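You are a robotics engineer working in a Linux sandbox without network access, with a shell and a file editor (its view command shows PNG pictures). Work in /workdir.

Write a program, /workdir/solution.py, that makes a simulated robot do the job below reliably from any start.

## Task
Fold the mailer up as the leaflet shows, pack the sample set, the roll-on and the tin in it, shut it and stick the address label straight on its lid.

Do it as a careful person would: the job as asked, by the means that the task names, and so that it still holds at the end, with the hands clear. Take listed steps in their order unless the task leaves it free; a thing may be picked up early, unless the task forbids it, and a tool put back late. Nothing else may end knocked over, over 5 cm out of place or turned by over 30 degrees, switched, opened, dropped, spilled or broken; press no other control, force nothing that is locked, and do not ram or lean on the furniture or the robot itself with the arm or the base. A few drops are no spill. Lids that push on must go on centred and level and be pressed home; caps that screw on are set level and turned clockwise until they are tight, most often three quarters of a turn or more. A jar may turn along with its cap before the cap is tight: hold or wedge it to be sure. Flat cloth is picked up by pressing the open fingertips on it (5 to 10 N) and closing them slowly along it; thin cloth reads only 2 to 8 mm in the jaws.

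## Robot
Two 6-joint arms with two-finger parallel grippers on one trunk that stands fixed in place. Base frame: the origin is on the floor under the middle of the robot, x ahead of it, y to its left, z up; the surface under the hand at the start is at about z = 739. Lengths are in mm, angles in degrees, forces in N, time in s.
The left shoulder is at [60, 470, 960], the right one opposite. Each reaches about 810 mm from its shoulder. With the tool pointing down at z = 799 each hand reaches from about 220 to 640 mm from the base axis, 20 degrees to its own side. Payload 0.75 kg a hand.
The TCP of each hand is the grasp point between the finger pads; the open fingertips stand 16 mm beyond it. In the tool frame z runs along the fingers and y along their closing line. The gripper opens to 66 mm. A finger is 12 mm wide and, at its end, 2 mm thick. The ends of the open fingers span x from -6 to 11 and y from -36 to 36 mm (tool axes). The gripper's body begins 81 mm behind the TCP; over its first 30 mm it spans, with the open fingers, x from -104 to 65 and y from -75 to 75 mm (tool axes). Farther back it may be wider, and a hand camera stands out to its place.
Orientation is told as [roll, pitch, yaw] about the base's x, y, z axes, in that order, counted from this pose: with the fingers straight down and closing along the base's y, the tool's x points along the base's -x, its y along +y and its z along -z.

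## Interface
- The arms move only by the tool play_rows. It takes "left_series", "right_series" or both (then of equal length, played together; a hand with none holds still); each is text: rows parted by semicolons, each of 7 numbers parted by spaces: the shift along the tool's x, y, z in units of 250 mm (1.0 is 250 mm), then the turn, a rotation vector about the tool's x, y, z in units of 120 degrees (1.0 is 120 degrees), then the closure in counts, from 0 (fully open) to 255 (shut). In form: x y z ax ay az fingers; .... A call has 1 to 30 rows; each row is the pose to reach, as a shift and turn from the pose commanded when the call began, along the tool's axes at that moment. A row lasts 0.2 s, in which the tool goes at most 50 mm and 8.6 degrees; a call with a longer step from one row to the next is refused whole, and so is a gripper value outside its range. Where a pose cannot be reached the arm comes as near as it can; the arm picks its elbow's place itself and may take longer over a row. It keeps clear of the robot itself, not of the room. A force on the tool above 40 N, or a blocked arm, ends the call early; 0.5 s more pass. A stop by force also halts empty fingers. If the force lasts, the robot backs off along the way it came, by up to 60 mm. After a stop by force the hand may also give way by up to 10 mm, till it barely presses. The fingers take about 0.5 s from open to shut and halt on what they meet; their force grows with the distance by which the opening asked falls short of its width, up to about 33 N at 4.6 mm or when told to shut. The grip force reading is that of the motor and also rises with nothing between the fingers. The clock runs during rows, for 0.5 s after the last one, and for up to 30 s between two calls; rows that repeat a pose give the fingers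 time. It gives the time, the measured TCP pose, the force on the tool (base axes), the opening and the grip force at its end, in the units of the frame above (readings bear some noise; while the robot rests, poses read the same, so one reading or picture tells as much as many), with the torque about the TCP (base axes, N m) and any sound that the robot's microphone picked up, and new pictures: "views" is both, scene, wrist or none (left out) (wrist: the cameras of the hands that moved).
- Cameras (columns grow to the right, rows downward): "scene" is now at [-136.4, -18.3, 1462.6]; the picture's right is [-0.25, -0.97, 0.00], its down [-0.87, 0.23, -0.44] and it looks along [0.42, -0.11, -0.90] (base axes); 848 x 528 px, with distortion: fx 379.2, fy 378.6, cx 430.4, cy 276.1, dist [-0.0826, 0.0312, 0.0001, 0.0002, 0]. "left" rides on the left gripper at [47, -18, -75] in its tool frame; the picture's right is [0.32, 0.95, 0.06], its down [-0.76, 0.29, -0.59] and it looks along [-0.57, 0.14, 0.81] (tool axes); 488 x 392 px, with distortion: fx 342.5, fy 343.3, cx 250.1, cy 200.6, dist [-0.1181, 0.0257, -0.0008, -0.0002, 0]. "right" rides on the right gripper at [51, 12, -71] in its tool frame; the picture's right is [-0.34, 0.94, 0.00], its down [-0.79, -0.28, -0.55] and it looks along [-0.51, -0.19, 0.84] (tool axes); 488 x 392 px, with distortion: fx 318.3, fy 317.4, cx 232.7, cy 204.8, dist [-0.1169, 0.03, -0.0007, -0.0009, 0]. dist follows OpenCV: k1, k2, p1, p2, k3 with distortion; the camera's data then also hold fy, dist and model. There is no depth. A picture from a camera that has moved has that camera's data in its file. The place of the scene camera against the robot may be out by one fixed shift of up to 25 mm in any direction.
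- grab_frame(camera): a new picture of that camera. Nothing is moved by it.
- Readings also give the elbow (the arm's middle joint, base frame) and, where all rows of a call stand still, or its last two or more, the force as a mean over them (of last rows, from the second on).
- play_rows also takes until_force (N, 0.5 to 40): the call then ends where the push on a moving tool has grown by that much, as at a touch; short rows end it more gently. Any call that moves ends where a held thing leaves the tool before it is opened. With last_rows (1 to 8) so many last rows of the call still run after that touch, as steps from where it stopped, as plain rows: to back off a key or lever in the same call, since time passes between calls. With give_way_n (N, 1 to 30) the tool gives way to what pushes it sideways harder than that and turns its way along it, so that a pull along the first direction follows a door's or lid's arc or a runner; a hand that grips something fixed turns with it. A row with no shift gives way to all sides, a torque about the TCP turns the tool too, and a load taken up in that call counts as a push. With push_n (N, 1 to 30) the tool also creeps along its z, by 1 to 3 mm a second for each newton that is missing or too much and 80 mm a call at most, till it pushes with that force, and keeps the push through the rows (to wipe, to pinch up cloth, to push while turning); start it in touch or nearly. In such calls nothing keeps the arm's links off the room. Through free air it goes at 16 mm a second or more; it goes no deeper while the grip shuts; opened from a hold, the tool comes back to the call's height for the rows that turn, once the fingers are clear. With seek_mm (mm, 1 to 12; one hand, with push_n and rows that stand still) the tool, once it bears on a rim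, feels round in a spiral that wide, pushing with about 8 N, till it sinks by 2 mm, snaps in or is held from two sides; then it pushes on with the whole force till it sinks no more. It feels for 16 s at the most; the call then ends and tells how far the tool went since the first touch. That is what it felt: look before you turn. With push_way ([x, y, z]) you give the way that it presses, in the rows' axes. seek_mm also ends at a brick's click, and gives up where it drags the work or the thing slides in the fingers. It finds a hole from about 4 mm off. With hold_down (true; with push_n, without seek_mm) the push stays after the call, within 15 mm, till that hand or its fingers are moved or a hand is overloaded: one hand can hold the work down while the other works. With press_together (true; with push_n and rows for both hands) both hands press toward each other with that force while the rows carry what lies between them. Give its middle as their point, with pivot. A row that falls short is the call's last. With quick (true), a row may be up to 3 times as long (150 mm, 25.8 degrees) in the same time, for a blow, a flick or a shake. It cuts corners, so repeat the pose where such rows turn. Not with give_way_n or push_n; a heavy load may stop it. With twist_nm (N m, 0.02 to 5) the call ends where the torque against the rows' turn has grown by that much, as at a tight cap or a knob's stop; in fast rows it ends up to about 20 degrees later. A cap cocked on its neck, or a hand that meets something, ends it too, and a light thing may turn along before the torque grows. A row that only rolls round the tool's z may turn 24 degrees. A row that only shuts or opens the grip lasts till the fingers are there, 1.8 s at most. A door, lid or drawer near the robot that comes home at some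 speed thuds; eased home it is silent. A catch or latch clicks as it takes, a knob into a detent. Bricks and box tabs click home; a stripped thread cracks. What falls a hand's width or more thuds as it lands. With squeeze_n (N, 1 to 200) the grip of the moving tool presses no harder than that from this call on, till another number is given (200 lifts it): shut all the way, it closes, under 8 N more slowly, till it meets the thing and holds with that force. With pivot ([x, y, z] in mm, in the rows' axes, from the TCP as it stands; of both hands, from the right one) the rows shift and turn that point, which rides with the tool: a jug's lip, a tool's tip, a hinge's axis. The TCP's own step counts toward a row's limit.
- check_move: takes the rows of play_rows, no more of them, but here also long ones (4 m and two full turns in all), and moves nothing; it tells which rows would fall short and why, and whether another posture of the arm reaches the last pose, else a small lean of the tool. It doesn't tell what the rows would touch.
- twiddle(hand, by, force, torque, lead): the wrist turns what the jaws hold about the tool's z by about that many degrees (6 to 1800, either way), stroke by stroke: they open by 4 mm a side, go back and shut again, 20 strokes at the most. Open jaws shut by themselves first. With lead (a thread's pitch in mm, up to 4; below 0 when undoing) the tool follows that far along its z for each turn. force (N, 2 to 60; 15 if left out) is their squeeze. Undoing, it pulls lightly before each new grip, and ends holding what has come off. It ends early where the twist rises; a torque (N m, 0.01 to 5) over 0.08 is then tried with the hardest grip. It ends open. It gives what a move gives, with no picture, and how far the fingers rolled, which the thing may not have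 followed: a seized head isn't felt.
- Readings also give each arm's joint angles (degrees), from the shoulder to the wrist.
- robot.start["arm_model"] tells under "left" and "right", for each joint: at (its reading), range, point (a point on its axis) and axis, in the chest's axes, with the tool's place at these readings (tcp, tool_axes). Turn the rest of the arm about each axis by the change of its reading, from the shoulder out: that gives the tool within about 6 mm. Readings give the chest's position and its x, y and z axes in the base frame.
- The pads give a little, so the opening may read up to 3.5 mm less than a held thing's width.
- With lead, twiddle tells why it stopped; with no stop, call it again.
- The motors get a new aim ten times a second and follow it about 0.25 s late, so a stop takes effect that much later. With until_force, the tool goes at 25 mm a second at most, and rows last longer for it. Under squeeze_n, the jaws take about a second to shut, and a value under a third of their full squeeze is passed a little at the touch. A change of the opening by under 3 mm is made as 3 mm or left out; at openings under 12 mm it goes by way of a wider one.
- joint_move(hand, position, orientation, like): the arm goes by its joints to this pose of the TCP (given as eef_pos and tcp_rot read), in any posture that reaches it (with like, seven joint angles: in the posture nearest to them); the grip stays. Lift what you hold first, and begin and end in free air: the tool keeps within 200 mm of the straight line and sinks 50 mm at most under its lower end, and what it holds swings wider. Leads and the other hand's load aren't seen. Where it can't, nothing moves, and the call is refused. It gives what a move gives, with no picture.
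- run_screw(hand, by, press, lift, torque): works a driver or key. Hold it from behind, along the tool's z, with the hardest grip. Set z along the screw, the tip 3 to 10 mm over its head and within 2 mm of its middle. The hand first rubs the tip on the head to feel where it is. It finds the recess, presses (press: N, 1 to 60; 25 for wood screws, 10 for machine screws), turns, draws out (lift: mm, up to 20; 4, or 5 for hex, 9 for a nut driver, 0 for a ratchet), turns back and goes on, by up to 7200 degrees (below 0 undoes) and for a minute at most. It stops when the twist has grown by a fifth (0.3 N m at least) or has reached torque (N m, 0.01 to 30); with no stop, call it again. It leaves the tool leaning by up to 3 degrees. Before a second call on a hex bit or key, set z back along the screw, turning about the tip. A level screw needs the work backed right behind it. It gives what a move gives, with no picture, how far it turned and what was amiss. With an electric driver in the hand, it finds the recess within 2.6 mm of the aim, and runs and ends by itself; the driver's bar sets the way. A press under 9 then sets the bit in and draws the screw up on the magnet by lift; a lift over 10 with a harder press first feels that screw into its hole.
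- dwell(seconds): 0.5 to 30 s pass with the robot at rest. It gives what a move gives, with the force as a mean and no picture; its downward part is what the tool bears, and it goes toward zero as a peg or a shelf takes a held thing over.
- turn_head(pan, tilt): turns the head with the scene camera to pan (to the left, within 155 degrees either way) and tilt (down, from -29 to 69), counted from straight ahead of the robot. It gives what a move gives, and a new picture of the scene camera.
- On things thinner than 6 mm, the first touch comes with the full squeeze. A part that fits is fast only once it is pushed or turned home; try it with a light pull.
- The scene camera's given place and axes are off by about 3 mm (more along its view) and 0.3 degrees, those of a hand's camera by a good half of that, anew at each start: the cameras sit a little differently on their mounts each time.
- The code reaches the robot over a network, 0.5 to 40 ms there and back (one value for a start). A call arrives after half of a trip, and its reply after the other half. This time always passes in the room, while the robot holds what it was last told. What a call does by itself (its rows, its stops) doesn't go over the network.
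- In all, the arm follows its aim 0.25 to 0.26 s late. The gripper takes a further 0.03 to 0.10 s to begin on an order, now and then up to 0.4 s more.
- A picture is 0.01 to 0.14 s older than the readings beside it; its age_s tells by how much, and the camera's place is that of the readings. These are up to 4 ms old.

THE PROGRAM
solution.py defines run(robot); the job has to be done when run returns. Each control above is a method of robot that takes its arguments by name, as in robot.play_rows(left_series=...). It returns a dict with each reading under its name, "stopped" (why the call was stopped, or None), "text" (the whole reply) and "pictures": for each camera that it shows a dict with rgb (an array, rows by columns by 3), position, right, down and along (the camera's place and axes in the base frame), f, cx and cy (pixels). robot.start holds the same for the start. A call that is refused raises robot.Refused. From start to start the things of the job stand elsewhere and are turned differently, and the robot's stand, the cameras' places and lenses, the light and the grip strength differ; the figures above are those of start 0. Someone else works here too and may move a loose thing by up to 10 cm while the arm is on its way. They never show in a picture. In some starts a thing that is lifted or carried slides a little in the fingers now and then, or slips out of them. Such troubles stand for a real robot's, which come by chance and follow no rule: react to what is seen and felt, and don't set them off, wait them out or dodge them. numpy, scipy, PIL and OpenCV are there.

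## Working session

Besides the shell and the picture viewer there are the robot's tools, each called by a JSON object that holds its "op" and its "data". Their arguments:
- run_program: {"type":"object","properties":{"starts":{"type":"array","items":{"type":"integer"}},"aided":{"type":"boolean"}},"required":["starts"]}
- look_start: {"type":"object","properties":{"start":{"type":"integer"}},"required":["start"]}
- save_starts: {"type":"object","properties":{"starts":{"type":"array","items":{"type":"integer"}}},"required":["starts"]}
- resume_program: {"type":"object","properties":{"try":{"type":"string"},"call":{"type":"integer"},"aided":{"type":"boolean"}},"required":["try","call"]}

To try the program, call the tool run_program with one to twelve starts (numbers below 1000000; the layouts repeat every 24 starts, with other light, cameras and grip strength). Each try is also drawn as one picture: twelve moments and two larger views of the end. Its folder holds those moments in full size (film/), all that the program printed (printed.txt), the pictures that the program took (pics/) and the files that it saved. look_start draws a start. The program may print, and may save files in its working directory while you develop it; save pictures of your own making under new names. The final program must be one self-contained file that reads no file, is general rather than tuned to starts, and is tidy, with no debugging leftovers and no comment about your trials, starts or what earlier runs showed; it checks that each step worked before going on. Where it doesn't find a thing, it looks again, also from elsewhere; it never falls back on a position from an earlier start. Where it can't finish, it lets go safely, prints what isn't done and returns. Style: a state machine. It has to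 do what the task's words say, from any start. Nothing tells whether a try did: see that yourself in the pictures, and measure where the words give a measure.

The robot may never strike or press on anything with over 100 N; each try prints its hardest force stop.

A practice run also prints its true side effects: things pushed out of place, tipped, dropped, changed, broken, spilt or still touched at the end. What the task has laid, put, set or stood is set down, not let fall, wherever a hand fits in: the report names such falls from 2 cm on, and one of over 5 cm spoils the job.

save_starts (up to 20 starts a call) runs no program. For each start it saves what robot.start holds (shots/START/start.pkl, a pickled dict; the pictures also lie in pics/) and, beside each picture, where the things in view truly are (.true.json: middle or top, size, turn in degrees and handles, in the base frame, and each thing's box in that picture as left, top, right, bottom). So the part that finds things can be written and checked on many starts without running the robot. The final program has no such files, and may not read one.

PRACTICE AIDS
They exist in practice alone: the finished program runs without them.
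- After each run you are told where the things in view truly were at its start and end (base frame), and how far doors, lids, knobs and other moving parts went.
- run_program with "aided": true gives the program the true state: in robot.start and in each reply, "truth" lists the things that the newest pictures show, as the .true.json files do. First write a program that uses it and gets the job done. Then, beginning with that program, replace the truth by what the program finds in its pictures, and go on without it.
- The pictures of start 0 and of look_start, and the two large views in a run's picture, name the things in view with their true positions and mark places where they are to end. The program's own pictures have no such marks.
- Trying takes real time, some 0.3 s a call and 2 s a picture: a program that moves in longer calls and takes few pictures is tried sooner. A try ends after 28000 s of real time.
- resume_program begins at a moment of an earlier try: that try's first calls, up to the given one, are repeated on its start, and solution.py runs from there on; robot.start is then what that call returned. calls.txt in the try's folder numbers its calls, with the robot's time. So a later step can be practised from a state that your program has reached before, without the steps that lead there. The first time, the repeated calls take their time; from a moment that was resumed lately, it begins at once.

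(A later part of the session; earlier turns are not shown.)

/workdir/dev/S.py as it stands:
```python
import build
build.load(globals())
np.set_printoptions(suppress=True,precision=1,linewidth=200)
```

```bash
cd /workdir/dev/src; cat 70_carrying.py
```

```text
# ---------------------------------------------------------------- the goods and the label

TABLE = Grid((190, -200), (700, 460), 4)
GOODS_SQUEEZE = 12
PACKING_RAKES = (15, 21, 9)
PARKING_RAKES = (20, 10, 30, 0, 40, -15)
# Leans, and spins against their heading, at which the pads and not the fingers' smooth sides bear on a top: surely, and barely.
SLIDING_ATTITUDES = (((28, 35, 42), (180, 0, -90)), ((50, 62), (90, -90)))
SLIDING_FORCE = 10
PACKING_WIDTH = 152
PACKING_MIDDLE = 1
PACKING_TILT = 15
LABEL_SPOT = (2, -17)
LABEL_FREE_END = 26.7
PEELING_LEANS = range(65, 10, -5)
LID_HEIGHT = 72


def room_around(polygons):
    """How far (mm) each cell of the table is from the nearest of these outlines."""
    return np.minimum(cv2.distanceTransform(1 - TABLE.cover(polygons), cv2.DIST_L2, 5) * TABLE.step, 99)


def room_for(solid, yaw, room):
    """The least room under the solid, for each cell of the table on which it might be set."""
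    footprint = Grid((-64, -64), (65, 65), TABLE.step).cover([solid.moved(spot(0, 0, yaw)).corners()])
    return cv2.erode(np.float32(room), footprint)


def unwound(place):
    """The heading of a place, counted within the range through which the left wrist can roll."""
    return wrap(heading(place[:3, 0]) + 30) - 30


def lies_about(solid, place):
    """Whether a solid lies as near to a place as it could be put."""
    distance, angle = gap(solid.place, place)
    return distance < 10 and (solid.round or abs(wrap(angle, 180)) < 12)


def overstep(solid):
    """How far (mm) one of the packed goods juts into the room that the lid's wings and tuck flap need."""
    u, v, _ = solid.corners().T
    return max(np.abs(v).max() - 83, -u.min() - 52)


def swept(outlines, *places):
    """The outlines at many stages of a slide through these places."""
    return [apply(blend(a, b, t), np.insert(outline, 2, 0, 1))
            for a, b in zip(places, places[1:]) for t in np.linspace(0, 1, 12) for outline in outlines]


class Carrying(Hands):
    """The left hand's work with the goods."""

    def plan_parking(self, needed, wanted):
        """The moves that get all goods out of the room that is needed now and, if they can, out of that wanted later."""
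        points, needed, wanted = TABLE.points(), room_around(needed), room_around(wanted)
        to_leaflet = -15 - apply(inverse(self.eyes.leaflet), points)[..., 1]
        awkward = (np.interp(points[..., 0], (266, 274, 500, 540), (9000, 70, 20, 0)) + 9000 * (to_leaflet < 36)
                   + np.interp(apply(inverse(self.eyes.table_edge), points)[..., 1], (-50, -33, -29), (0, 30, 9000)))

        def in_the_way(solid):
            under = TABLE.cover([solid.corners()]) > 0
            return 9000 * (needed[under].min(initial=99) < 7) + 1500 * (wanted[under].min(initial=99) < 7)

        def spots(solid, others):
            room = np.minimum.reduce([needed, room_around(other.corners() for other in others) - 4, to_leaflet])
            for yaw, least_x in ((90, 0), (125, 305), (130, 592)):
                reach = np.linalg.norm(TABLE.xy + 60 * vec(cos(yaw), sin(yaw)) - self.arms["left"].shoulder, axis=-1)
                cost = (100 + awkward + 9000 * (points[..., 0] < least_x) + np.interp(reach, (450, 560, 572, 580), (0, 80, 300, 9000))
                        + np.interp(room_for(solid, yaw, room), (0, 7, 14, 30), (9000, 900, 30, 0))
                        + np.interp(room_for(solid, yaw, wanted), (8, 14), (1500, 0)))
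                if cost.min() < 9000:
                    yield cost.min(), spot(*TABLE.xy.reshape(-1, 2)[cost.argmin()], yaw)

        def plans(waiting, parked):
            yield sum(map(in_the_way, waiting.values())), []
            for name, solid in waiting.items():
                rest = {key: other for key, other in waiting.items() if key != name}
                for cost, place in spots(solid, [*rest.values(), *parked]):
                    more, moves = cheapest(plans(rest, [*parked, solid.moved(place)]))
                    yield cost + more, moves if lies_about(solid, place) else [(name, place), *moves]

        return cheapest(plans(self.eyes.goods, []))[1]

    def grasp(self, solid, rake):
        axes = attitude() @ turn("y", rake)
        return fingertip_at((0, 0, 3 + 6 * abs(sin(rake))), axes, min(solid.size[1] + 16, FULL_OPENING)).carried(solid.place)

    def viewpoint(self, way):
        """Back from a way and tipped, so that the hand's camera sees all that will lie between the fingers."""
        return Way(way.pose @ pose((0, 0, -160), turn("y", 12)) @ pose((0, 0, 75)), FULL_OPENING)

    def turning(self, solid, place, rake, point):
        """The ways that turn a grasped solid, at a point in the air, till it lies as at this place."""
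        return [self.grasp(solid.moved(pose(point, turn("z", yaw))), rake) for yaw in np.linspace(unwound(solid.place), unwound(place), 3)]

    def choose_grasp(self, name, solid, rakes, onward):
        """The hand's yaw against the solid, and its rake, with which it can be taken and carried along the onward ways."""
        arm, options = self.arms["left"], []
        yaws = itertools.product(range(0, 360, 20), [0]) if solid.round else itertools.product((0, 180), (0, -10, 10))
        for (yaw, skew), (rank, rake) in itertools.product(yaws, enumerate(rakes)):
            turned = solid.turned(yaw + skew)
            way = self.grasp(turned, rake)
            clearance = min(self.clearance(way, name), self.clearance(self.viewpoint(way), name))
            if clearance > 4 and arm.angles_for(way.pose, vec(30, 50, 70, 0, 50, 30 + unwound(turned.place)))[1] < 1:
                ways = [self.viewpoint(way), way, *onward(turned, rake)]
                turning = sum(gap(a.pose, b.pose)[1] for a, b in zip(ways, ways[1:]))
                options.append((rank + abs(skew) + turning / 60 - min(clearance, 15), (yaw + skew, rake), ways))
        options.sort(key=lambda option: option[0])
        return next((choice for _, choice, ways in options if self.can_come_over(*ways)), None)

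    def can_come_over(self, way, *then):
        return self.arms["left"].can_follow([self.station("left", way), self.round_lid("left", way), way, *then])

    def come_over(self, way, *then):
        """Takes the hand from its station to a way, round the mailer's upright lid."""
        self.prepare("left", self.round_lid("left", way), way, *then)
        self.rig.move("left", self.round_lid("left", way), way)

    def look_closely(self, name):
        """Finds one of the goods with the left hand's camera, or else from elsewhere. Tells if it lay as expected."""
        expected, picture = self.eyes.goods[name], self.eyes.picture("left")
        found = self.eyes.search_near(expected, picture, 40)
        if not found:
            self.leave("left", self.round_lid("left", self.arms["left"].aim))
        self.eyes.goods[name] = found or self.eyes.seek(name, expected, GOODS_AREA, "left", picture)
        return found

    def draw_nearer(self, name, rakes, onward):
        """Slides one of the goods with the fingertips to where it can be grasped, and gives that grasp."""
        solid, arm = self.eyes.goods[name], self.arms["left"]
        start = solid.place[:3, 3]
        low = [corners for corners in self.mailer.corners() if corners[:, 2].min() < 20]
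        room = room_around(low + [other.corners() for key, other in self.eyes.goods.items() if key != name])
        toward = heading(arm.shoulder - start[:2])

        def suits(goal, distance):
            stops = [solid.moved(blend(solid.place, goal, 1 + miss / distance)) for miss in (-12, 0)]
            return (room[TABLE.cover(swept([solid.outline], solid.place, goal)[4:]) > 0].min(initial=99) > 2
                    and apply(inverse(self.eyes.table_edge), goal[:3, 3])[1] < -35
                    and all(self.choose_grasp(name, stop, rakes, onward) for stop in stops))

        def touches(goal, leans, spins):
            """The fingertips on its middle or, where that is too near the robot's deck, on its far end."""
            far_end = max(apply(solid.place, np.outer((-1, 1), (solid.size[0] / 2 - 12, 0, 0))), key=lambda end: end[0])
            for point in np.add((start - 9 * unit(goal[:3, 3] - start), far_end), (0, 0, solid.height + 2)):
                for lean, spin, way in itertools.product(leans, spins, (toward, toward - 25, 95, 75, 45, 0)):
                    yield fingertip_at(point, attitude(way + spin, lean, way))

        def slides():
            swerves = (0, -25, 25, -50, 50, -90, 90, -135, 135, 180)
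            for attitudes, distance, swerve in itertools.product(SLIDING_ATTITUDES, range(30, 181, 25), swerves):
                goal = spot(distance * cos(toward + swerve), distance * sin(toward + swerve)) @ solid.place
                for way in touches(goal, *attitudes) if suits(goal, distance) else ():
                    there = way.carried(goal @ inverse(solid.place))
                    ways = [way.raised(110), *(way.toward(there, t) for t in np.linspace(0, 1, 5)), there.raised(60)]
                    if min(self.clearance(way, name) for way in ways) > 6 and self.can_come_over(*ways) and arm.keeps_wrist_bent(ways):
                        yield goal, ways

        goal, ways = next(slides(), (None, None))
        check(ways, f"the {name} lies where it cannot be grasped")
        self.come_over(*ways)
        self.touch_down({"left": ways[1]}, SLIDING_FORCE)
        self.drag(["left"], solid.place, goal, SLIDING_FORCE)
        self.eyes.goods[name] = solid.moved(goal)
        self.leave("left", arm.aim.raised(5), arm.aim.raised(60), self.round_lid("left", arm.aim.raised(60)))
        return self.choose_grasp(name, self.eyes.goods[name], rakes, onward)

    def pick_up(self, name, rakes, onward):
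        """Shuts the fingers on one of the goods. Gives the ways from there on."""
        arm, choice = self.arms["left"], self.choose_grasp(name, self.eyes.goods[name], rakes, onward)
        yaw, rake = choice or self.draw_nearer(name, rakes, onward)
        expected = self.eyes.goods[name]
        way = self.grasp(expected.turned(yaw), rake)
        self.come_over(self.viewpoint(way), way, *onward(expected.turned(yaw), rake))
        seen = self.look_closely(name)
        check(seen and gap(seen.place, expected.place)[0] < 25, f"the {name} does not lie where it was")
        way = self.grasp(seen.turned(yaw), rake)
        path = [way.opened(0) for way in (way, *onward(seen.turned(yaw), rake))]
        check(self.clearance(way, name) > 2 and arm.room(arm.q, [arm.aim, *path]) > 1, f"the {name} needs another grasp")
        self.rig.move("left", way.raised(30))
        self.rig.move("left", way.raised(8), way, speed=60)
        check(arm.lag[2] < 6, f"the fingers do not pass the {name}")
        self.rig.move("left", path[0], squeeze_n=GOODS_SQUEEZE)
        self.rig.wait(1)
        check(abs(arm.opening - seen.size[1]) < 7, f"the {name} is not between the fingers")
        return path

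    def carry(self, name, path):
        """Carries what the fingers hold to the end of a path and lets go. If the hand is stopped, it sets it back."""
        arm, solid = self.arms["left"], self.eyes.goods[name]
        width, arm.hold = arm.opening, Hold.GOODS
        for reached, way in enumerate(path[1:]):
            try:
                self.rig.move("left", way, speed=120 if reached < len(path) - 3 else 50)
                check(arm.opening > width / 2, f"the {name} has slipped out of the fingers")
            except Trouble:
                arm.hold = None
                self.rig.move("left", *[Way(arm.pose)] * 5)
                if arm.opening > width / 2:
                    self.rig.move("left", *path[reached::-1], speed=60)
                self.eyes.goods[name] = solid.moved(pose((*arm.pose[:2, 3], 0), solid.place[:3, :3]))
                raise
        arm.hold = None
        self.rig.move("left", path[-1].opened(width + 5.5), squeeze_n=FULL_SQUEEZE)

    def park(self, name, place):
        def onward(solid, rake):
            there = self.grasp(solid.moved(place), rake)
            middle = np.clip((solid.place + place)[:2, 3] / 2, (380, 0), (470, 400))
            return [self.grasp(solid, rake).raised(30), *self.turning(solid, place, rake, (*middle, 30)), *map(there.raised, (30, 8, -1))]

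        self.carry(name, self.pick_up(name, PARKING_RAKES, onward))
        self.eyes.goods[name] = self.eyes.goods[name].moved(place)
        way = self.arms["left"].aim
        self.rig.move("left", way.raised(30), self.viewpoint(way))
        if self.look_closely(name):
            self.leave("left", self.round_lid("left", self.viewpoint(way)))

    def next_lane(self, width):
        """Where in the mailer the next of the goods is let go. Beside a wall it is tilted, to keep the hand off that wall."""
        spans = sorted((solid.corners()[:, 1].min(), solid.corners()[:, 1].max()) for solid in self.eyes.packed.values())
        bounds = [-PACKING_WIDTH / 2, *itertools.chain(*spans), PACKING_WIDTH / 2]
        low, high = max(zip(bounds[::2], bounds[1::2]), key=lambda free: free[1] - free[0])
        if high - low < width + 11:
            return pose((0, 0, CARD + max(solid.height for solid in self.eyes.packed.values())), turn("z", 180))
        middle = max(high - width / 2, low + width / 2, key=abs) if len(self.eyes.goods) > 1 else (low + high) / 2
        side, tilt = np.sign(middle), np.interp(abs(middle) + width / 2, (54, PACKING_WIDTH / 2), (0, PACKING_TILT))
        return pose((PACKING_MIDDLE, middle - side * width / 2, CARD), turn("x", side * tilt)) @ spot(0, side * width / 2, 180)

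    def pack(self, name):
        lane = self.next_lane(self.eyes.goods[name].size[1])

        def onward(solid, rake):
            place, lifted = self.mailer.place @ lane, self.grasp(solid, rake).raised(30)
            there, beside = self.grasp(solid.moved(place), rake), apply(self.mailer.place, (-50, 222, 125))
            return [lifted, lifted.shifted((0, max(0, beside[1] - solid.place[1, 3]), 95)), *self.turning(solid, place, rake, beside),
                    there.shifted((-8, 0, 100)), *map(there.raised, (85, 8, -1))]

        self.carry(name, self.pick_up(name, PACKING_RAKES, onward))
        self.eyes.packed[name] = self.eyes.goods.pop(name).moved(spot(*lane[:2, 3]))
        self.rig.move("left", *map(self.arms["left"].aim.raised, (25, 90)))
        self.look_inside()

    def overlooking(self):
        return self.tip((-15, 35, 195), attitude(180) @ turn("y", 24), FULL_OPENING)

    def look_inside(self):
        self.rig.move("left", self.overlooking())
        self.eyes.look_inside()
        self.leave("left", self.overlooking())

    def draw_inward(self, name):
        """While one hand holds the mailer, the other's fingertips slide one of the packed goods off the walls."""
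        solid = self.eyes.packed[name]
        (u, v), yaw, limit = solid.place[:2, 3], heading(solid.place[:3, 0]), (PACKING_WIDTH - solid.size[1]) / 2 - 5
        side = "left" if v > 0 else "right"
        goal = spot(max(u, solid.size[0] / 2 - 45), np.clip(v, -limit, limit), yaw - (not solid.round) * np.clip(wrap(yaw, 180), -10, 10))
        axes = turn("x", SIDES[side] * np.interp(abs(v), (0, 50, 70), (-15, 0, 10))) @ attitude(180) @ turn("y", PACKING_RAKES[0])
        way = self.tip((np.clip(u, -8, 4), np.clip(v, -72, 72), CARD + solid.height + 2), axes)
        beside = way.shifted((-40, SIDES[side] * 150, 110))
        self.hold_wall_top(OTHER[side])
        self.prepare(side, beside, way.raised(110), way)
        self.rig.move(side, beside)
        self.touch_down({side: way}, 6)
        self.drag([side], self.mailer.place @ solid.place, self.mailer.place @ goal)
        self.eyes.packed[name] = solid.moved(goal)
        self.leave(side, *map(self.arms[side].aim.raised, (5, 110)), beside)
        self.release(OTHER[side])
        self.prepare("left", self.overlooking())
        self.look_inside()


class Labelling(Hands):
    """Takes the label off its feeder and sticks it on the lid."""

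    lean = None
    laid = False

    def laying(self, u, z, opening=0.0):
        return self.tip((LABEL_SPOT[0] + u, LABEL_SPOT[1], z), attitude(-90, 62, 180), opening)

    def dabbing(self, u):
        return self.tip((LABEL_SPOT[0] + u, LABEL_SPOT[1], LID_HEIGHT + 1), attitude(-90, 30, 90))

    def inspect_label(self):
        """Looks at the label in the right hand with the left hand's camera. Gives how it is shifted and turned in the fingers."""
        arm = self.arms["right"]
        pinch = arm.pose @ pose((0, 0, FINGERTIP), attitude(-90, 90, 180).T)
        fit = fit_held_label(self.eyes.label, pinch, self.eyes.picture("left"))
        if fit.support < 0.5:
            arm.hold = None
            raise Trouble("the label is not in the fingers")
        return spot(*fit.values[:3])

    def peeling(self, lean):
        """The ways that come under the label's free end, bend it up till it is pinched, and draw it off."""
        axes, label, bent = attitude(-90, lean, 180), self.eyes.label, np.interp(lean, (15, 65), (74, 18))

        def lifting(bend, gap=0.0):
            edge = vec(LABEL_FREE_END * (1 - cos(bend)) - LABEL.size[0] / 2, 0, label.height + LABEL_FREE_END * sin(bend))
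            opening = np.interp(bent - bend, (0, 18, 58), (0, 24, 50))
            return fingertip_at(edge + axes @ (0, -gap, LABEL.size[0] / 2 - LABEL_GRIP), axes, opening, -1).carried(label.place)

        under, shut = lifting(0, 8), lifting(bent)
        away = [shut.shifted(label.place[:3, :3] @ shift) for shift in ((-10, 0, 2), (-20, 0, 16), (-26, 0, 66))]
        return [shut.withdrawn(40).raised(30).opened(FULL_OPENING), under.withdrawn(25), under], [*map(lifting, steps(0, bent, 6)), shut], away

    def pinch(self):
        """Pinches the label's free end. The hand lies as flat as the robot's deck and the arm's reach allow."""
        def suits(lean):
            ways = sum(self.peeling(lean), [])
            ways.insert(0, self.station("right", ways[0]))
            return min(map(self.clearance, ways)) > 0 and arm.can_follow(ways) and arm.keeps_wrist_bent(ways)

        arm = self.arms["right"]
        self.lean = next(filter(suits, PEELING_LEANS), None)
        check(self.lean, "the label is out of reach")
        near, pinch, away = self.peeling(self.lean)
        self.prepare("right", *near, *pinch, *away)
        self.rig.move("right", near[0])
        seen = self.eyes.search_near(self.eyes.label, self.eyes.picture("right"), 30)
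        check(seen, "the label is no longer where it was")
        self.eyes.label = self.eyes.label.moved(blend(self.eyes.label.place, seen.place, 0.5))
        near, pinch, _ = self.peeling(self.lean)
        self.rig.move("right", *near[1:], speed=80)
        try:
            self.rig.move("right", *pinch, speed=30)
        finally:
            arm.hold = Hold.LABEL if arm.opening < 5 else None
        check(arm.hold, "the fingers have not shut on the label")

    def peel(self):
        self.rig.move("right", *self.peeling(self.lean)[-1], speed=30)

    def stick(self):
        """The right hand lays the label on the lid, and lets go once the left hand has pressed the far end on."""
        arm, keys = self.arms["right"], ((-20, 150), (-20, 128), (-20, 115), (-23, 98), (-26, 88), (-28, 79))
        down = [self.laying(*key) for key in keys]
        self.prepare("left", self.dabbing(25).withdrawn(105), self.dabbing(25))
        self.rig.move("left", self.dabbing(25).withdrawn(105))
        self.eyes.observe("left")
        if arm.room(arm.q, [arm.aim, *down]) < 2:
            self.rig.swing("right", [self.station("right", down[0]), *down])
        self.rig.move("right", *(self.laying(*key) for key in keys[:2]))
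        pinch = self.mailer.place @ spot(LABEL_SPOT[0] - LABEL_GRIP, LABEL_SPOT[1])
        correction = pinch @ inverse(self.inspect_label()) @ inverse(pinch)

        def laying(*key):
            return self.laying(*key).carried(correction)

        self.rig.move("right", *(laying(*key) for key in keys[1:]), speed=30)
        self.dab(25)
        self.rig.move("right", laying(-28, 80, 6), laying(-28, 82, 14), laying(-28, 82, 14))
        arm.hold, self.laid = None, True
        self.rig.move("right", laying(-45, 82, 14), speed=20)
        self.leave("right", laying(-45, 150, 14))
        self.rig.move("left", self.arms["left"].aim.raised(12))

    def smooth(self):
        """Presses the laid label on along its length. Gives where it lies on the mailer."""
        above = self.dabbing(0).withdrawn(110)
        if gap(self.arms["left"].pose, above.pose)[0] > 150:
            self.prepare("left", above, self.dabbing(0))
            self.rig.move("left", above)
        for u in (0, -27):
            self.dab(u)
            self.rig.move("left", self.dabbing(u).raised(12))
        self.rig.move("left", above)
        self.eyes.observe("left", "lid")
        expected = replace(self.eyes.label, place=self.mailer.place @ spot(*LABEL_SPOT), height=LID_HEIGHT)
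        seen = self.eyes.search_near(expected, self.eyes.picture("left"), 40)
        self.leave("left", above)
        seen = seen or self.eyes.search_near(expected, self.eyes.picture("scene"), 40)
        check(seen, "the label is not seen on the lid")
        return inverse(self.mailer.place) @ seen.place

    def dab(self, u):
        way = self.dabbing(u)
        self.rig.move("left", way.raised(11), way.raised(3), way, way.pushing((0, 0, -5)), speed=80)
```

```bash
cd /workdir/dev; cat t59.py; cat ed.py; cat exp.py; cat ov fin show; nproc
```

```text
# kinematic dry run of the whole folding with random calibrations; prints small rooms
from t32 import *
from collections import defaultdict
CAL=pickle.load(open('cal_all.pkl','rb')); X={h:np.array([np.r_[o[h][0],o[h][1][:3,3]] for _,o in CAL]) for h in SIDES}
class Dry(Rig):
    def call(s,*a,**k): pass
    def lim(s,a,q):
        lo,hi=a.joints.range.T; m=np.r_[q-lo,hi-q]; i=m.argmin(); return m[i],'j%d%s'%(i%6+1,'-+'[i//6])
    def note(s,key,v,txt=''):
        if v<s.low.get(key,(99,))[0]: s.low[key]=(v,txt)
    def swing(s,side,ways):
        a=s.arms[side]; by=side[0]+':'+caller(('30_motion','t59','harness')); P=list(a.postures(ways))
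        s.note('P '+by,max([r for _,r in P],default=-1))
        a.q=a.posture_for(ways); a.aim=Way(ways[0].pose,a.aim.opening); a.command=a.holding
    def move_both(s,paths,speed=160,**k):
        for side,ws in in_rows(paths,{h:s.arms[h].aim for h in paths},max(speed,150),12).items():
            a=s.arms[side]; by=side[0]+':'+caller(('30_motion','t59','harness'))
            for w in ws:
                q,m=a.angles_for(w.pose,a.q); v,j=s.lim(a,q); s.note('M '+by,v-m*(m>.1),j); check(m<2,'no reach %s %s'%(by,j)); a.q=q
            a.aim=ws[-1]; a.opening=max(ws[-1].opening,2)
        if 'squeeze_n' in k: s.clicks+=1
def dry(seed,states=None):
    r=np.random.default_rng(seed); k=seed%24; J=setup(k); rig=J.rig; rig.__class__=Dry; rig.low={}; e=J.eyes; tz=viz.shot(k)[2]
    for h,a in rig.arms.items():
        v=X[h].mean(0)+X[h].std(0)*r.normal(size=9)*1.15; a.offsets=v[:6]; a.footing=pose((*v[6:8],-tz+r.normal()*4)); a.aim=Way(a.pose,66)
    off=lambda d,t:spot(*np.clip(r.normal(size=2)*d/2,-.7*d,.7*d),np.clip(r.normal()*t/2,-t,t)*.99)
    def slide(p): e.mailer=e.mailer.moved(p@off(14,5))
    J.slide=slide; slide(J.places()[0]); e.goods={}; e.packed={'tin':GOODS['tin']}; e.find_label=lambda:e.clear_view('right'); e.note_packed=lambda:0
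    sh=J.folding.slide_held
    def slide_held(s,g): sh(s,g); e.mailer=e.mailer.moved(g@off(8,3))
    J.folding.slide_held=slide_held
    def observe(side=None,*loose):
        if caller(('t59',)).startswith(('lift_b','lift_f','crank','fold_front_w')): e.expect({n:e.mailer.folds[n]+np.clip(r.normal()*2,-3,3) for n in loose})
        return e.mailer
    e.observe=observe
    J.state=State.START_BACK_WALL; T=''
    try:
        while J.state.name not in (states or 'PEEL_LABEL',): J.state=getattr(J,J.state.name.lower())()
    except Trouble as t: T='TROUBLE %s %s %s'%(J.state.name,t,showp(e.mailer.place))+''.join(' %s %s'%(h[0],a.offsets.round(1)) for h,a in rig.arms.items() if h in str(t) or h[0]+':' in str(t))
    return T,rig.low,J
if __name__=='__main__':
    R=defaultdict(list)
    for seed in eval(sys.argv[1]):
        T,low,_=dry(seed,*sys.argv[2:])
        if T: print(seed,T,flush=True)
        for k,v in low.items(): R[k].append(v)
    for k,v in R.items():
        v=sorted(v); x=[a for a,_ in v]
        if x[0]<3: print(k,len(x),'min %.1f %s p10 %.1f med %.1f'%(x[0],v[0][1],np.percentile(x,10),np.median(x)))
# helper: replace a def (function or method) in a source file by name, or append to the last class
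import re,textwrap
def put(path,src):
    path='/workdir/dev/src/'+path; s=open(path).read()
    for m in re.finditer(r'(?ms)^( *)def (\w+)\(.*?(?=^\1def |\Z)',src):
        ind,name,new=m.group(1),m.group(2),m.group(0).rstrip()+'\n'
        o=re.search(r'(?m)^%sdef %s\(.*\n(?:(?:%s .*)?\n)*'%(ind,name,ind),s)
        if o: old=o.group(0); s=s[:o.start()]+new+old[len(old.rstrip())+1:]+s[o.end():]
        else: s=s.rstrip()+('\n\n' if ind else '\n\n\n')+new
    open(path,'w').write(s)
def drop(path,*names):
    path='/workdir/dev/src/'+path; s=open(path).read()
    for n in names:
        s,k=re.subn(r'(?m)^( *)def %s\(.*\n(?:(?:\1 .*)?\n)*'%n,'',s); assert k==1,n
    open(path,'w').write(s)
def sub(path,*pairs):
    path='/workdir/dev/src/'+path; s=open(path).read()
    for a,b in zip(pairs[::2],pairs[1::2]): assert a in s,a; s=s.replace(a,b)
    open(path,'w').write(s)
import S; S.TRIES=4; TEyes.cheat=False
rig,J=start(robot); J.run(); print('\nEND',J.state)
#!/usr/bin/env python3
import sys,re,glob
for f in sorted(glob.glob('/workdir/runs/%s*/out.txt'%sys.argv[1]),key=lambda r:int(r.split('start')[1].split('/')[0])):
    t=open(f,errors='ignore').read(); n=0; o=[]
    for m in re.finditer(r'(?m)^(?:  |## )(\d+) |([A-Z_]{4,}: .*|letting go.*|[A-Za-z]*Error.*|^END.*)',t):
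        if m[1]: n=m[1]
        else: o.append('%s %s'%(n,m[2].replace('the move was stopped: ','')[:130]))
    print(f.split('/')[3],'; '.join(o))
#!/usr/bin/env python3
# final true state of runs
import sys,glob; sys.path.insert(0,'/workdir/dev')
from harness import *
for run in sorted(glob.glob('/workdir/runs/%s*'%sys.argv[1]),key=lambda r:int(r.split('start')[1])):
    with open(run+'/states.pkl','rb') as g:
        try:
            while True: d=pickle.load(g)
        except EOFError: pass
    r=TRig.__new__(TRig); r.__dict__.update(d,local=False); M=r.real(); o=[]
    for n in (*GOODS,'address label'):
        t=r.truth[n]; o.append('%s(%s y%.0f t%.0f)'%(n[0],iv(apply(inverse(M.place),apply(r.W,t['centre'])-(0,0,r.tz))),wrap(t['yaw']-heading(M.place[:3,0])+90*(n not in GOODS),180),t['tilt']))
    txt=open(run+'/out.txt',errors='ignore').read()
    print(run[14:],showp(M.place),*('%s:%.0f'%(short(n),a) for n,a in M.folds.items() if abs(a-90)>3 and n!='floor'),*o,'thuds',txt.count('thud'),'stops',txt.count('STOPPED'))
#!/bin/bash
awk -v a=$2 -v b=$3 '{n=($1=="#"||$1=="##")?$2:$1; if(n+0>0)m=n+0; if(m>=a&&m<=b)print}' /workdir/runs/$1/out.txt | cut -c1-${4:-190}
2
```

```bash
cd /workdir/dev; cat harness.py | head -200; cat t32b.py | head -120
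```

```text
# tracing and truth stand-ins (development only)
from S import *
import sys, pickle, time
def short(n): return ''.join(w[0] for w in n.split()) if ' ' in n else n
def showp(P): return '(%.0f %.0f y%.0f'%(*P[:2,3],round(heading(P[:3,0]))+0.)+(' t%.0f)'%np.degrees(np.arccos(P[2,2])) if P[2,2]<.9996 else ')')
def show(M): return showp(M.place)+' '+' '.join('%s:%.0f'%(short(n),a) for n,a in M.folds.items() if abs(a)>1.5)
def iv(v): return ','.join('%.0f'%x for x in np.round(v)+0.)
def caller(skip=('30_motion','harness')):
    f=sys._getframe(1)
    while f.f_back and (any(s in f.f_code.co_filename for s in skip) or f.f_code.co_name in('each','<lambda>','<listcomp>','<dictcomp>','approach','leave','prepare')): f=f.f_back
    return '%s:%d'%(f.f_code.co_name,f.f_lineno)
class TRig(Rig):
    def __init__(s,robot):
        s.n=0; s.truth={}; s.tz=None; s.last={}; s.quiet=False; s.local=type(robot).__name__=='Fake'; s.W=np.eye(4); super().__init__(robot); s.note(robot.start)
    def note(s,r):
        for t in r.get('truth',[]): s.truth[t['name']]=dict(t,n=s.n)
        if s.tz is None and 'mailer' in s.truth: s.tz=s.truth['mailer']['centre'][2]-1.5
    def real(s):
        if s.local: return s.robot.mailer()
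        m=s.truth['mailer']; M=Mailer(s.W@pose(vec(*m['centre'])-(0,0,s.tz+1.5),turn('z',m['yaw']+90)@turn('x',m['tilt'])))
        for n,t in s.truth.items():
            if 'now' in t and n[7:] in PANELS: M.folds[n[7:]]=t['now']
        return M
    keep=None; was={}
    def call(s,c,**a):
        if not s.local:
            with open('states.pkl','ab') as g: pickle.dump(dict(n=s.n,arms=s.arms,truth=s.truth,tz=s.tz,W=s.W,clicks=s.clicks,keep=s.keep() if s.keep else None),g)
        try: r=super().call(c,**a)
        except Refusal as e: print('\n   REFUSED',caller(),str(e)[:200],end=''); raise
        s.n+=1; s.note(r); s.t=r.get("time_s",getattr(s,"t",0))
        if s.quiet and not r.get('stopped') or c=='grab_frame' or c=='dwell' and a['seconds']<1 and not r.get('heard'): return r
        o='  %d %.0fs %s'%(s.n,r.get('time_s',0),caller()); M=s.real() if s.local or 'mailer' in s.truth else None
        if M is not None:
            now={'place':showp(M.place),**{short(n):'%s:%.0f'%(short(n),round(v)+0.) for n,v in M.folds.items()}}
            for n in (*GOODS,'address label'):
                if n in s.truth: t=s.truth[n]; now[n]='%s(%s y%.0f t%.0f)'%(n[:4],iv(apply(s.W,t['centre'])-(0,0,s.tz)),t['yaw'],t['tilt'])
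            o+=' '+' '.join(v for k,v in now.items() if s.last.get(k,k+':0')!=v); s.last=now
        if s.local: o+=' | '+' '.join('%s=%.0f'%kv for kv in s.robot.touch.items() if kv[1]>.05 and not abs(kv[1]-s.was.get(kv[0],0))<.35*kv[1]); s.was=dict(s.robot.touch); o=o+' '+r['text']; s.robot.touch={}
        else:
            ex={k:r[k] for k in r if not k.startswith(('left_','right_','chest','head','time','text','truth','pictures','stops','stopped')) and 'allow a turn' not in k}
            if ex: o+=' '+str(ex)
        if r.get('stopped'): o+=' (left tool)' if 'left the tool' in r['stopped'] else ' STOPPED '+r['stopped'][:90]
        if c=='joint_move': o+=' q '+iv(s.arms[a['hand']].q)
        print('\n'+o,end=''); return r
    split=0; after=None
    def move_both(s,paths,*a,**k):
        n=max(map(len,paths.values()))
        if s.split and n>s.split+1:
            for i in range(0,n,s.split):
                s.move_both({h:p[i:i+s.split] or p[-1:] for h,p in paths.items()},*a,**k)
                if s.after: s.after(list(paths)[0])
            return
        try: super().move_both(paths,*a,**k)
        finally:
            if not s.quiet:
                for h in paths: arm=s.arms[h]; print(' [%s lag %s F %s o%.0f]'%(h[0].upper(),iv(arm.lag),iv(arm.force),arm.opening),end='')
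def flatten(M): return M.moved(spot(*M.place[:2,3],heading(M.place[:3,0])))
class TEyes(Eyes):
    cheat=True
    def picture(s,camera):
        P=super().picture(camera); r=s.rig; d=dict(r.reply['pictures'][camera]); d['rgb']=cv2.imencode('.png',d['rgb'])[1]; P.id='k_%03d_%s.pkl'%(r.n,camera)
        pickle.dump(dict(pic=d,T=P.T,cam=camera,truth=dict(r.truth),W=r.W,tz=r.tz,by=caller(('30_motion','harness','50_eyes')),mailer=(s.mailer.place,s.mailer.folds),arms={h:dict(pose=a.pose,q=a.q,opening=a.opening,points=apply(a.footing,a.joints.forward(a.q+a.offsets)[1])) for h,a in r.arms.items()}),open(P.id,'wb'))
        s.ids=getattr(s,'ids',[])+[P.id]; return P
    def calibrate_arms(s):
        s.rig.quiet=True
        try: super().calibrate_arms()
        finally: s.rig.quiet=False
    def sight_blank(s,side):
        r=super().sight_blank(side); print('\n# sights',side,len(r),end=''); s.gauge=True; return r
    def observe(s,side=None,*loose):
        r=s.rig; prior=s.mailer; s.ids=[]; n0=r.n
        if getattr(s,'gauge',0) and 'mailer' in r.truth: r.W=np.eye(4); r.W=pose((*(prior.place-r.real().place)[:2,3],0)); s.gauge=False; print('\n# gauge',iv(r.W[:2,3]),end='')
        t=time.process_time()
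        try: M=super().observe(side,*loose)
        finally:
            T=r.real() if 'mailer' in r.truth else None; fresh=[n for n in PANELS if r.truth.get('mailer '+n,{}).get('n',-1)>n0]; by=caller(('30_motion','harness','50_eyes'))
            with open('obs.pkl','ab') as g: pickle.dump(dict(n=r.n,by=by,ids=s.ids,prior=(prior.place,prior.folds),loose=loose,true=T and (T.place,T.folds),fresh=fresh),g)
        o='\n# %d %s'%(r.n,by)
        if T:
            d=inverse(T.place)@M.place; o+=' '+showp(T.place)+' '+' '.join('%s:%.0f'%(short(n),T.folds[n]) for n in PANELS if n in loose or n in fresh and abs(T.folds[n]-prior.folds[n])>4)
            o+=' ERR '+iv([*d[:2,3],heading(d[:3,0])])+' '+' '.join('%s%+.0f'%(short(n),M.folds[n]-T.folds[n]) for n in fresh if abs(M.folds[n]-T.folds[n])>5)
            if s.cheat: s.mailer=flatten(T).folded({n:prior.folds[n] for n in PANELS if n not in fresh})
        else: o+=' '+showp(M.place)+' '+' '.join('%s:%.0f'%(short(n),M.folds[n]) for n in PANELS if n in loose or abs(M.folds[n]-prior.folds[n])>4)
        print(o,end=''); return s.mailer
    def tell(s,f,solid,what):
        r=s.rig; n=next((n for n,g in GOODS.items() if (g.rim,g.foot,g.round)==(solid.rim,solid.foot,solid.round)),'address label'); o='\n# %s %s '%(what,n)
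        if f: o+=showp(f.place)
        if f and n in r.truth: t=r.truth[n]; o+=' ERR '+iv([*(f.place[:2,3]-apply(r.W,t['centre'])[:2]),0 if f.round else wrap(heading(f.place[:3,0])-t['yaw']-90*(n not in GOODS),180)])
        print(o,end=''); return f
    def search_near(s,solid,picture,reach): return s.tell(super().search_near(solid,picture,reach),solid,picture.id[2:-4])
    def seek(s,name,solid,*a): return s.tell(super().seek(name,solid,*a),solid,'seek')
class LocalEyes(Eyes):
    def picture(s,c): return type('P',(),dict(T=np.eye(4)))
    def observe(s,*a): s.mailer=flatten(s.rig.real()); return s.mailer
    def seek(s,name,solid,*a):
        b=s.rig.robot.d.body(name); return replace(solid,place=spot(*b.xpos[:2]*1000,heading(b.xmat.reshape(3,3)[:,0])))
    def search_near(s,solid,*a): return s.seek(next(n for n,g in GOODS.items() if g.rim==solid.rim),solid)
class TJob(Job):
    until=None
    def step(s):
        if s.state.name==s.until: s.state=State.DONE; return
        s.rig.keep=lambda:dict(eyes={k:v for k,v in s.eyes.__dict__.items() if k!='rig'},state=s.state.name,job={k:v for k,v in s.__dict__.items() if k not in('rig','eyes','state','failures','visits','until') and not isinstance(v,Hands)})
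        print('\n## %d %.0fs %s '%(s.rig.n,getattr(s.rig,"t",0),s.state.name),end=''); super().step()
    def let_go(s,*a): print('#! recover',end=''); super().let_go(*a)
def start(robot,run=None,n=None):
    if run is None: rig=TRig(robot); return rig,TJob(rig,TEyes(rig))
    with open(f'/workdir/runs/{run}/states.pkl','rb') as g:
        while True:
            d=pickle.load(g)
            if d['n']==n: break
    rig=TRig.__new__(TRig); k=d.pop('keep'); rig.__dict__.update(d,robot=robot,reply=robot.start,last={},quiet=False,local=False); rig.note(robot.start)
    e=TEyes(rig); e.__dict__.update(k['eyes']); J=TJob(rig,e); J.__dict__.update(k['job']); J.state=State[k['state']]; return rig,J
def local(k=0,items=None,**kw):
    import sim,viz
    st,tr,tz=viz.shot(k); L=spot(*tr['address label']['centre'][:2],tr['address label']['yaw']+90); FD=L@spot(43,0)
    its=[(n,(items or {}).get(n[:1],(*tr[n]['centre'][:2],tr[n]['yaw'])),tr[n]['size']) for n in GOODS]
    f=sim.Fake(**{'place':(*tr['mailer']['centre'][:2],tr['mailer']['yaw']+90),'feeder':(*FD[:2,3],heading(FD[:3,0])),'items':its,**kw}); rig=TRig(f)
    for a in rig.arms.values(): a.aim=Way(a.pose,66)
    e=LocalEyes(rig); e.observe(); e.label=replace(LABEL,place=L); e.table_edge,e.leaflet=pickle.load(open('lines.pkl','rb'))[k]
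    e.goods={n:e.seek(n,replace(g,size=vec(*tr[n]['size'][:2]))) for n,g in GOODS.items()}
    return f,rig,TJob(rig,e)
def qrange(f):
    for h in SIDES: q=np.array(f.qlog[h]); print('\n',h,q.min(0).round(),q.max(0).round(),'min|j5|',abs(q[:,4]).min().round(),end='')
def qs(arm,ways,seed=(0,50,0),every=1):
    import copy
    a=copy.copy(arm); a.joints=copy.copy(arm.joints); a.joints.range=arm.joints.range.copy(); a.joints.range[[3,5]]=(-999,999); q=vec(45,35,85,*seed); o=[]
    for i,w in enumerate(ways):
        q,m=a.angles_for(w.pose,q)
        if i%every==0 or i==len(ways)-1: o.append(iv(q)+('!%.0f'%m if m>1 else ''))
    print(arm.side,'  '.join(o))
_c=Arm.commands
def commands(s,ways):
    q=s.q; Q=[]
    for w in ways: q=s.angles_for(w.pose,q)[0]; Q.append(q)
    Q=np.array([s.q]+Q); lo,hi=s.joints.range.T; room=np.minimum(Q-lo,hi-Q).min(0); jump=abs(np.diff(Q,axis=0)).max()
    if room.min()<4 or jump>35: print('\n#! %s %s room j%d %.0f jump %.0f'%(s.side,caller(),room.argmin()+1,room.min(),jump),end='')
    return _c(s,ways)
Arm.commands=commands
# kinematic dry run of parking and packing, with clearance along all rows
from t32 import *
class Dry(Rig):
    def call(s,*a,**k): pass
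    def swing(s,side,ways): a=s.arms[side]; a.q=a.posture_for(ways); a.aim=Way(ways[0].pose,a.aim.opening); a.command=a.holding
    def move_both(s,paths,speed=160,**k):
        for side,ws in in_rows(paths,{h:s.arms[h].aim for h in paths},speed).items():
            a=s.arms[side]; ob=s.J.eyes.obstacles(); by=caller(('30_motion','t32b'))
            for w in ws:
                q,m=a.angles_for(w.pose,a.q); check(m<2,'no reach '+by); a.q=q; s.t+=.2; s.tc+=.2*(a.hold==Hold.GOODS)
                for n,(F_,lo,hi) in ob.items():
                    if n in GOODS or s.J.eyes.mailer.folds['back wall']<45 and n in PANELS or n=='floor': continue
                    p=apply(inverse(F_)@w.pose,hand_points(max(w.opening,a.opening*(a.hold==Hold.GOODS)))); d=np.linalg.norm(p-np.clip(p,lo,hi),axis=1).min()
                    if d<s.near.get((by,short(n)),6): s.near[by,short(n)]=d
            a.aim=ws[-1]; a.opening=ws[-1].opening or s.w
def dry(k,offs=None,moved=None):
    J=setup(k); rig=J.rig; rig.__class__=Dry; rig.J=J; rig.near={}; rig.t=rig.tc=0; rig.w=0; e=J.eyes; C=J.carrying; del C.park
    if offs is not None: rig.arms['left'].offsets=offs
    def look(n): rig.w=e.goods[n].size[1]; J.log.append(n[0]+showp(e.goods[n].place)); return e.goods[n]
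    C.look_closely=look; e.look_inside=lambda:None; J.folding.release=lambda s:None; dn=C.draw_nearer
    C.draw_nearer=lambda n,*a:(J.log.append('DRAW '+n[0]+showp(e.goods[n].place)),dn(n,*a))[1]
    td=C.touch_down
    def tdn(w,*a):
        R=w['left'].pose[:3,:3]; z=R[:,2]; J.log.append('L%.0f/%.0f/%s'%(np.degrees(np.arccos(-z[2])),heading(-z),'side' if abs(R[2,1])>.1 else 'rake')); td(w,*a)
    C.touch_down=tdn; dg=C.drag; C.drag=lambda s,a,b,*f:(J.log.append("T"+showp(b)),dg(s,a,b,*f))
    try:
        for i in range(12):
            if J.lay_out()!=State.LAY_OUT: break
        e.mailer=Mailer(PACKING_PLACE).folded(BOX); J.log.append('PACK')
        if moved: moved(e)
        while J.pack()==State.PACK: pass
    except Trouble as t: J.log.append('TROUBLE %s'%t)
    print(k,'%.0fs carry %.0fs'%(rig.t,rig.tc),*(l for l in J.log if V or l[0].isupper()),*('%s/%s=%.0f'%(*k,d) for k,d in rig.near.items()),flush=True)
V=len(sys.argv)>2
if __name__=='__main__':
    for k in eval(sys.argv[1]): dry(k,vec(-1,0,0,2,2,0))
```

```bash
cd /workdir/dev; cat t32.py | head -40; ls -t *.py | head -8; cat t6*.py | head -60
```

```text
# parking plans and pack-graspability over the layouts
from harness import *
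import viz
LINES=pickle.load(open('lines.pkl','rb'))
def F(**k): return {n:k[short(n)] for n in PANELS if short(n) in k}
BOX=F(fw=90,bw=90,lfe=90,lbe=90,low=90,lwt=90,liw=90,rfe=90,rbe=90,row=90,rwt=90,riw=90)
def setup(k):
    st,tr,tz=viz.shot(k); R=type('R',(),dict(start=st)); rig=Rig(R); e=Eyes(rig); J=Job(rig,e)
    e.label=replace(LABEL,place=spot(*tr['address label']['centre'][:2],tr['address label']['yaw']+90)); e.table_edge,e.leaflet=LINES[k]
    e.mailer=Mailer(spot(*tr['mailer']['centre'][:2],tr['mailer']['yaw']+90))
    e.goods={n:replace(g,size=vec(*tr[n]['size'][:2]),place=spot(*tr[n]['centre'][:2],tr[n]['yaw'])) for n,g in GOODS.items()}
    e.observe=lambda *a:e.mailer; e.review_goods=lambda:None; J.log=[]
    def park(n,p):
        C=J.carrying; ok=C.choose_grasp(n,e.goods[n],PARKING_RAKES,lambda s,r:[C.grasp(replace(s,place=p),r)])[0]
        J.log.append('%s%s>%s%s'%(n[0],showp(e.goods[n].place),showp(p),'' if ok else '!!')); e.goods[n]=replace(e.goods[n],place=p)
    def slide(p): J.log.append('slide'+showp(p)); e.mailer=e.mailer.moved(p)
    J.carrying.park=park; J.slide=slide; return J
px=lambda p:np.array([[(460-q[1])/2,(720-q[0])/2] for q in p]).astype(np.int32)
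def draw(J,k):
    e=J.eyes; im=np.full((280,330,3),40,np.uint8)
    for c in e.mailer.corners(): cv2.polylines(im,[px(c)],True,(170,150,240))
    for c in Mailer(J.places()[0]).corners(): cv2.polylines(im,[px(c)],True,(70,70,100))
    for g in e.goods.values(): cv2.polylines(im,[px(g.corners())],True,(0,255,255))
    for L in (e.table_edge,e.leaflet): cv2.polylines(im,[px(apply(L,[(-900,0,0),(900,0,0)]))],False,(255,255,255))
    for x in range(200,800,100):
        for y in range(-200,500,100): cv2.circle(im,tuple(px([(x,y)])[0].tolist()),2 if y==0 else 1,(255,120,0),-1)
    cv2.putText(im,str(k),(3,14),0,.5,(0,255,255)); return im
if __name__=='__main__':
    ims=[]
    for k in eval(sys.argv[1]):
        J=setup(k); e=J.eyes; g0=dict(e.goods)
        for i in range(9):
            if J.lay_out()!=State.LAY_OUT: break
        e.mailer=Mailer(PACKING_PLACE).folded(BOX); im=draw(J,k)
        for g in g0.values(): cv2.polylines(im,[px(g.corners())],True,(0,110,0))
        ims.append(im); print(k,'edge %.0f'%e.table_edge[1,3],*J.log,'P2',showp(J.places()[1]),showp(J.places()[2]),end=' | ')
        C=J.carrying
        while e.goods:
            ok={n:C.choose_grasp(n,g,PACKING_RAKES,lambda *_:[]) for n,g in e.goods.items()}; ok={n:v for n,v in ok.items() if v[0]}
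            if not ok: print('STUCK',list(e.goods),end=''); break
exp.py
t59.py
t58.py
solution_078.py
e_.py
t32b.py
exp_look.py
t57.py
from lab import *
from blank import *
import glob,json
np.set_printoptions(suppress=True,precision=2,linewidth=200)
st=pickle.load(open('../shots/0/start.pkl','rb')); K={h:Kinematics(st,h) for h in SIDES}
B=pose([309,-64,739.3],turn('z',-14))
R=pickle.load(open('cal0.pkl','rb'))
fs=sorted(glob.glob('../runs/007_start0/k_c*.pkl'))
for h in SIDES:
  k=K[h]; S=[]; ST=[]
  for r,f in zip(R,fs):
    if r[0]!=h: continue
    d=pickle.load(open(f,'rb')); S.append(r); ST.append(np.clip((k.solve(d['cmd'][h],r[3])[0]-r[3]-sag(k,r[3])[0])/FRIC*2,-1,1))
  LD=[loads(k,r[3]) for r in S]
  def g6(q):
    now,P,A=k.forward(q); return np.array([np.cross(A[j],apply(now,[-15,0,-110])-P[j])[2]/1000 for j in range(6)])
  GS=[np.tanh(g6(r[3])/vec(1,.01,.01,.01,.01,.003)) for r in S]
  for mode in ((0,0,0),(1,0,0),(1,1,0),(1,1,1)):
    def true(x,i):
        return k.forward(S[i][3]+x[:6]+mode[0]*x[24:30]*ST[i]+mode[1]*x[30:36]*GS[i]+mode[2]*x[6:12]*LD[i][1])[0]
    def cam(x,i): return inverse(nudge(B,x[18:24]))@true(x,i)@nudge(inverse(S[i][2])@S[i][1].T,x[12:18])
    def f(x): return np.concatenate([((r[1].project(r[4],cam(x,i))-r[5])*r[6]).sum(1)*.15 for i,r in enumerate(S)]+[x[:6]/3,x[6:12]/10,x[12:15]/1.5,x[15:18]/.2,x[18:21]/5,x[21:23]/.3,x[23:24]/.3,x[24:]/1])
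    o=least_squares(f,np.zeros(36),loss='soft_l1'); x=o.x; print(h,mode,'px %.2f'%(np.median(abs(o.fun[:-36]))/.15),'off',x[:6],'mount',x[12:15],'base',x[18:24],'\n    st',x[24:30],'gs',x[30:],'flex',x[6:12])
# friction model
for h in SIDES:
  k=K[h]; D=[]
  for f in ('006_start0/free.pkl','007_start0/motion.pkl'):
   for d in recs('../runs/'+f):
    if h not in d['rows'] or d['r'][h+'_eef_pos'][2]<775: continue
    r=d['r']; q=np.delete(r[h+'_joint angles'],2); qm,_=k.solve(read_pose(r,h),q); rows=[d['before'][h]]+d['rows'][h]
    qc,e=k.solve(rows[-1],q); qp,_=k.solve(rows[-2],q); w,t,J=loads(k,qm); D.append((qc-qm,qc-qp,w,t))
  dq,v,w,t=[np.array(x) for x in zip(*D)]
  for j in (1,2):
    for sg in (1,-1):
      m=v[:,j]*sg>1.0; g=(w[m,j]+t[m,j])/2; x=np.polyfit(g,dq[m,j],1); print(h,j,sg,m.sum(),x,(np.polyval(x,g)-dq[m,j]).std().round(2),g.min().round(2),g.max().round(2))
```

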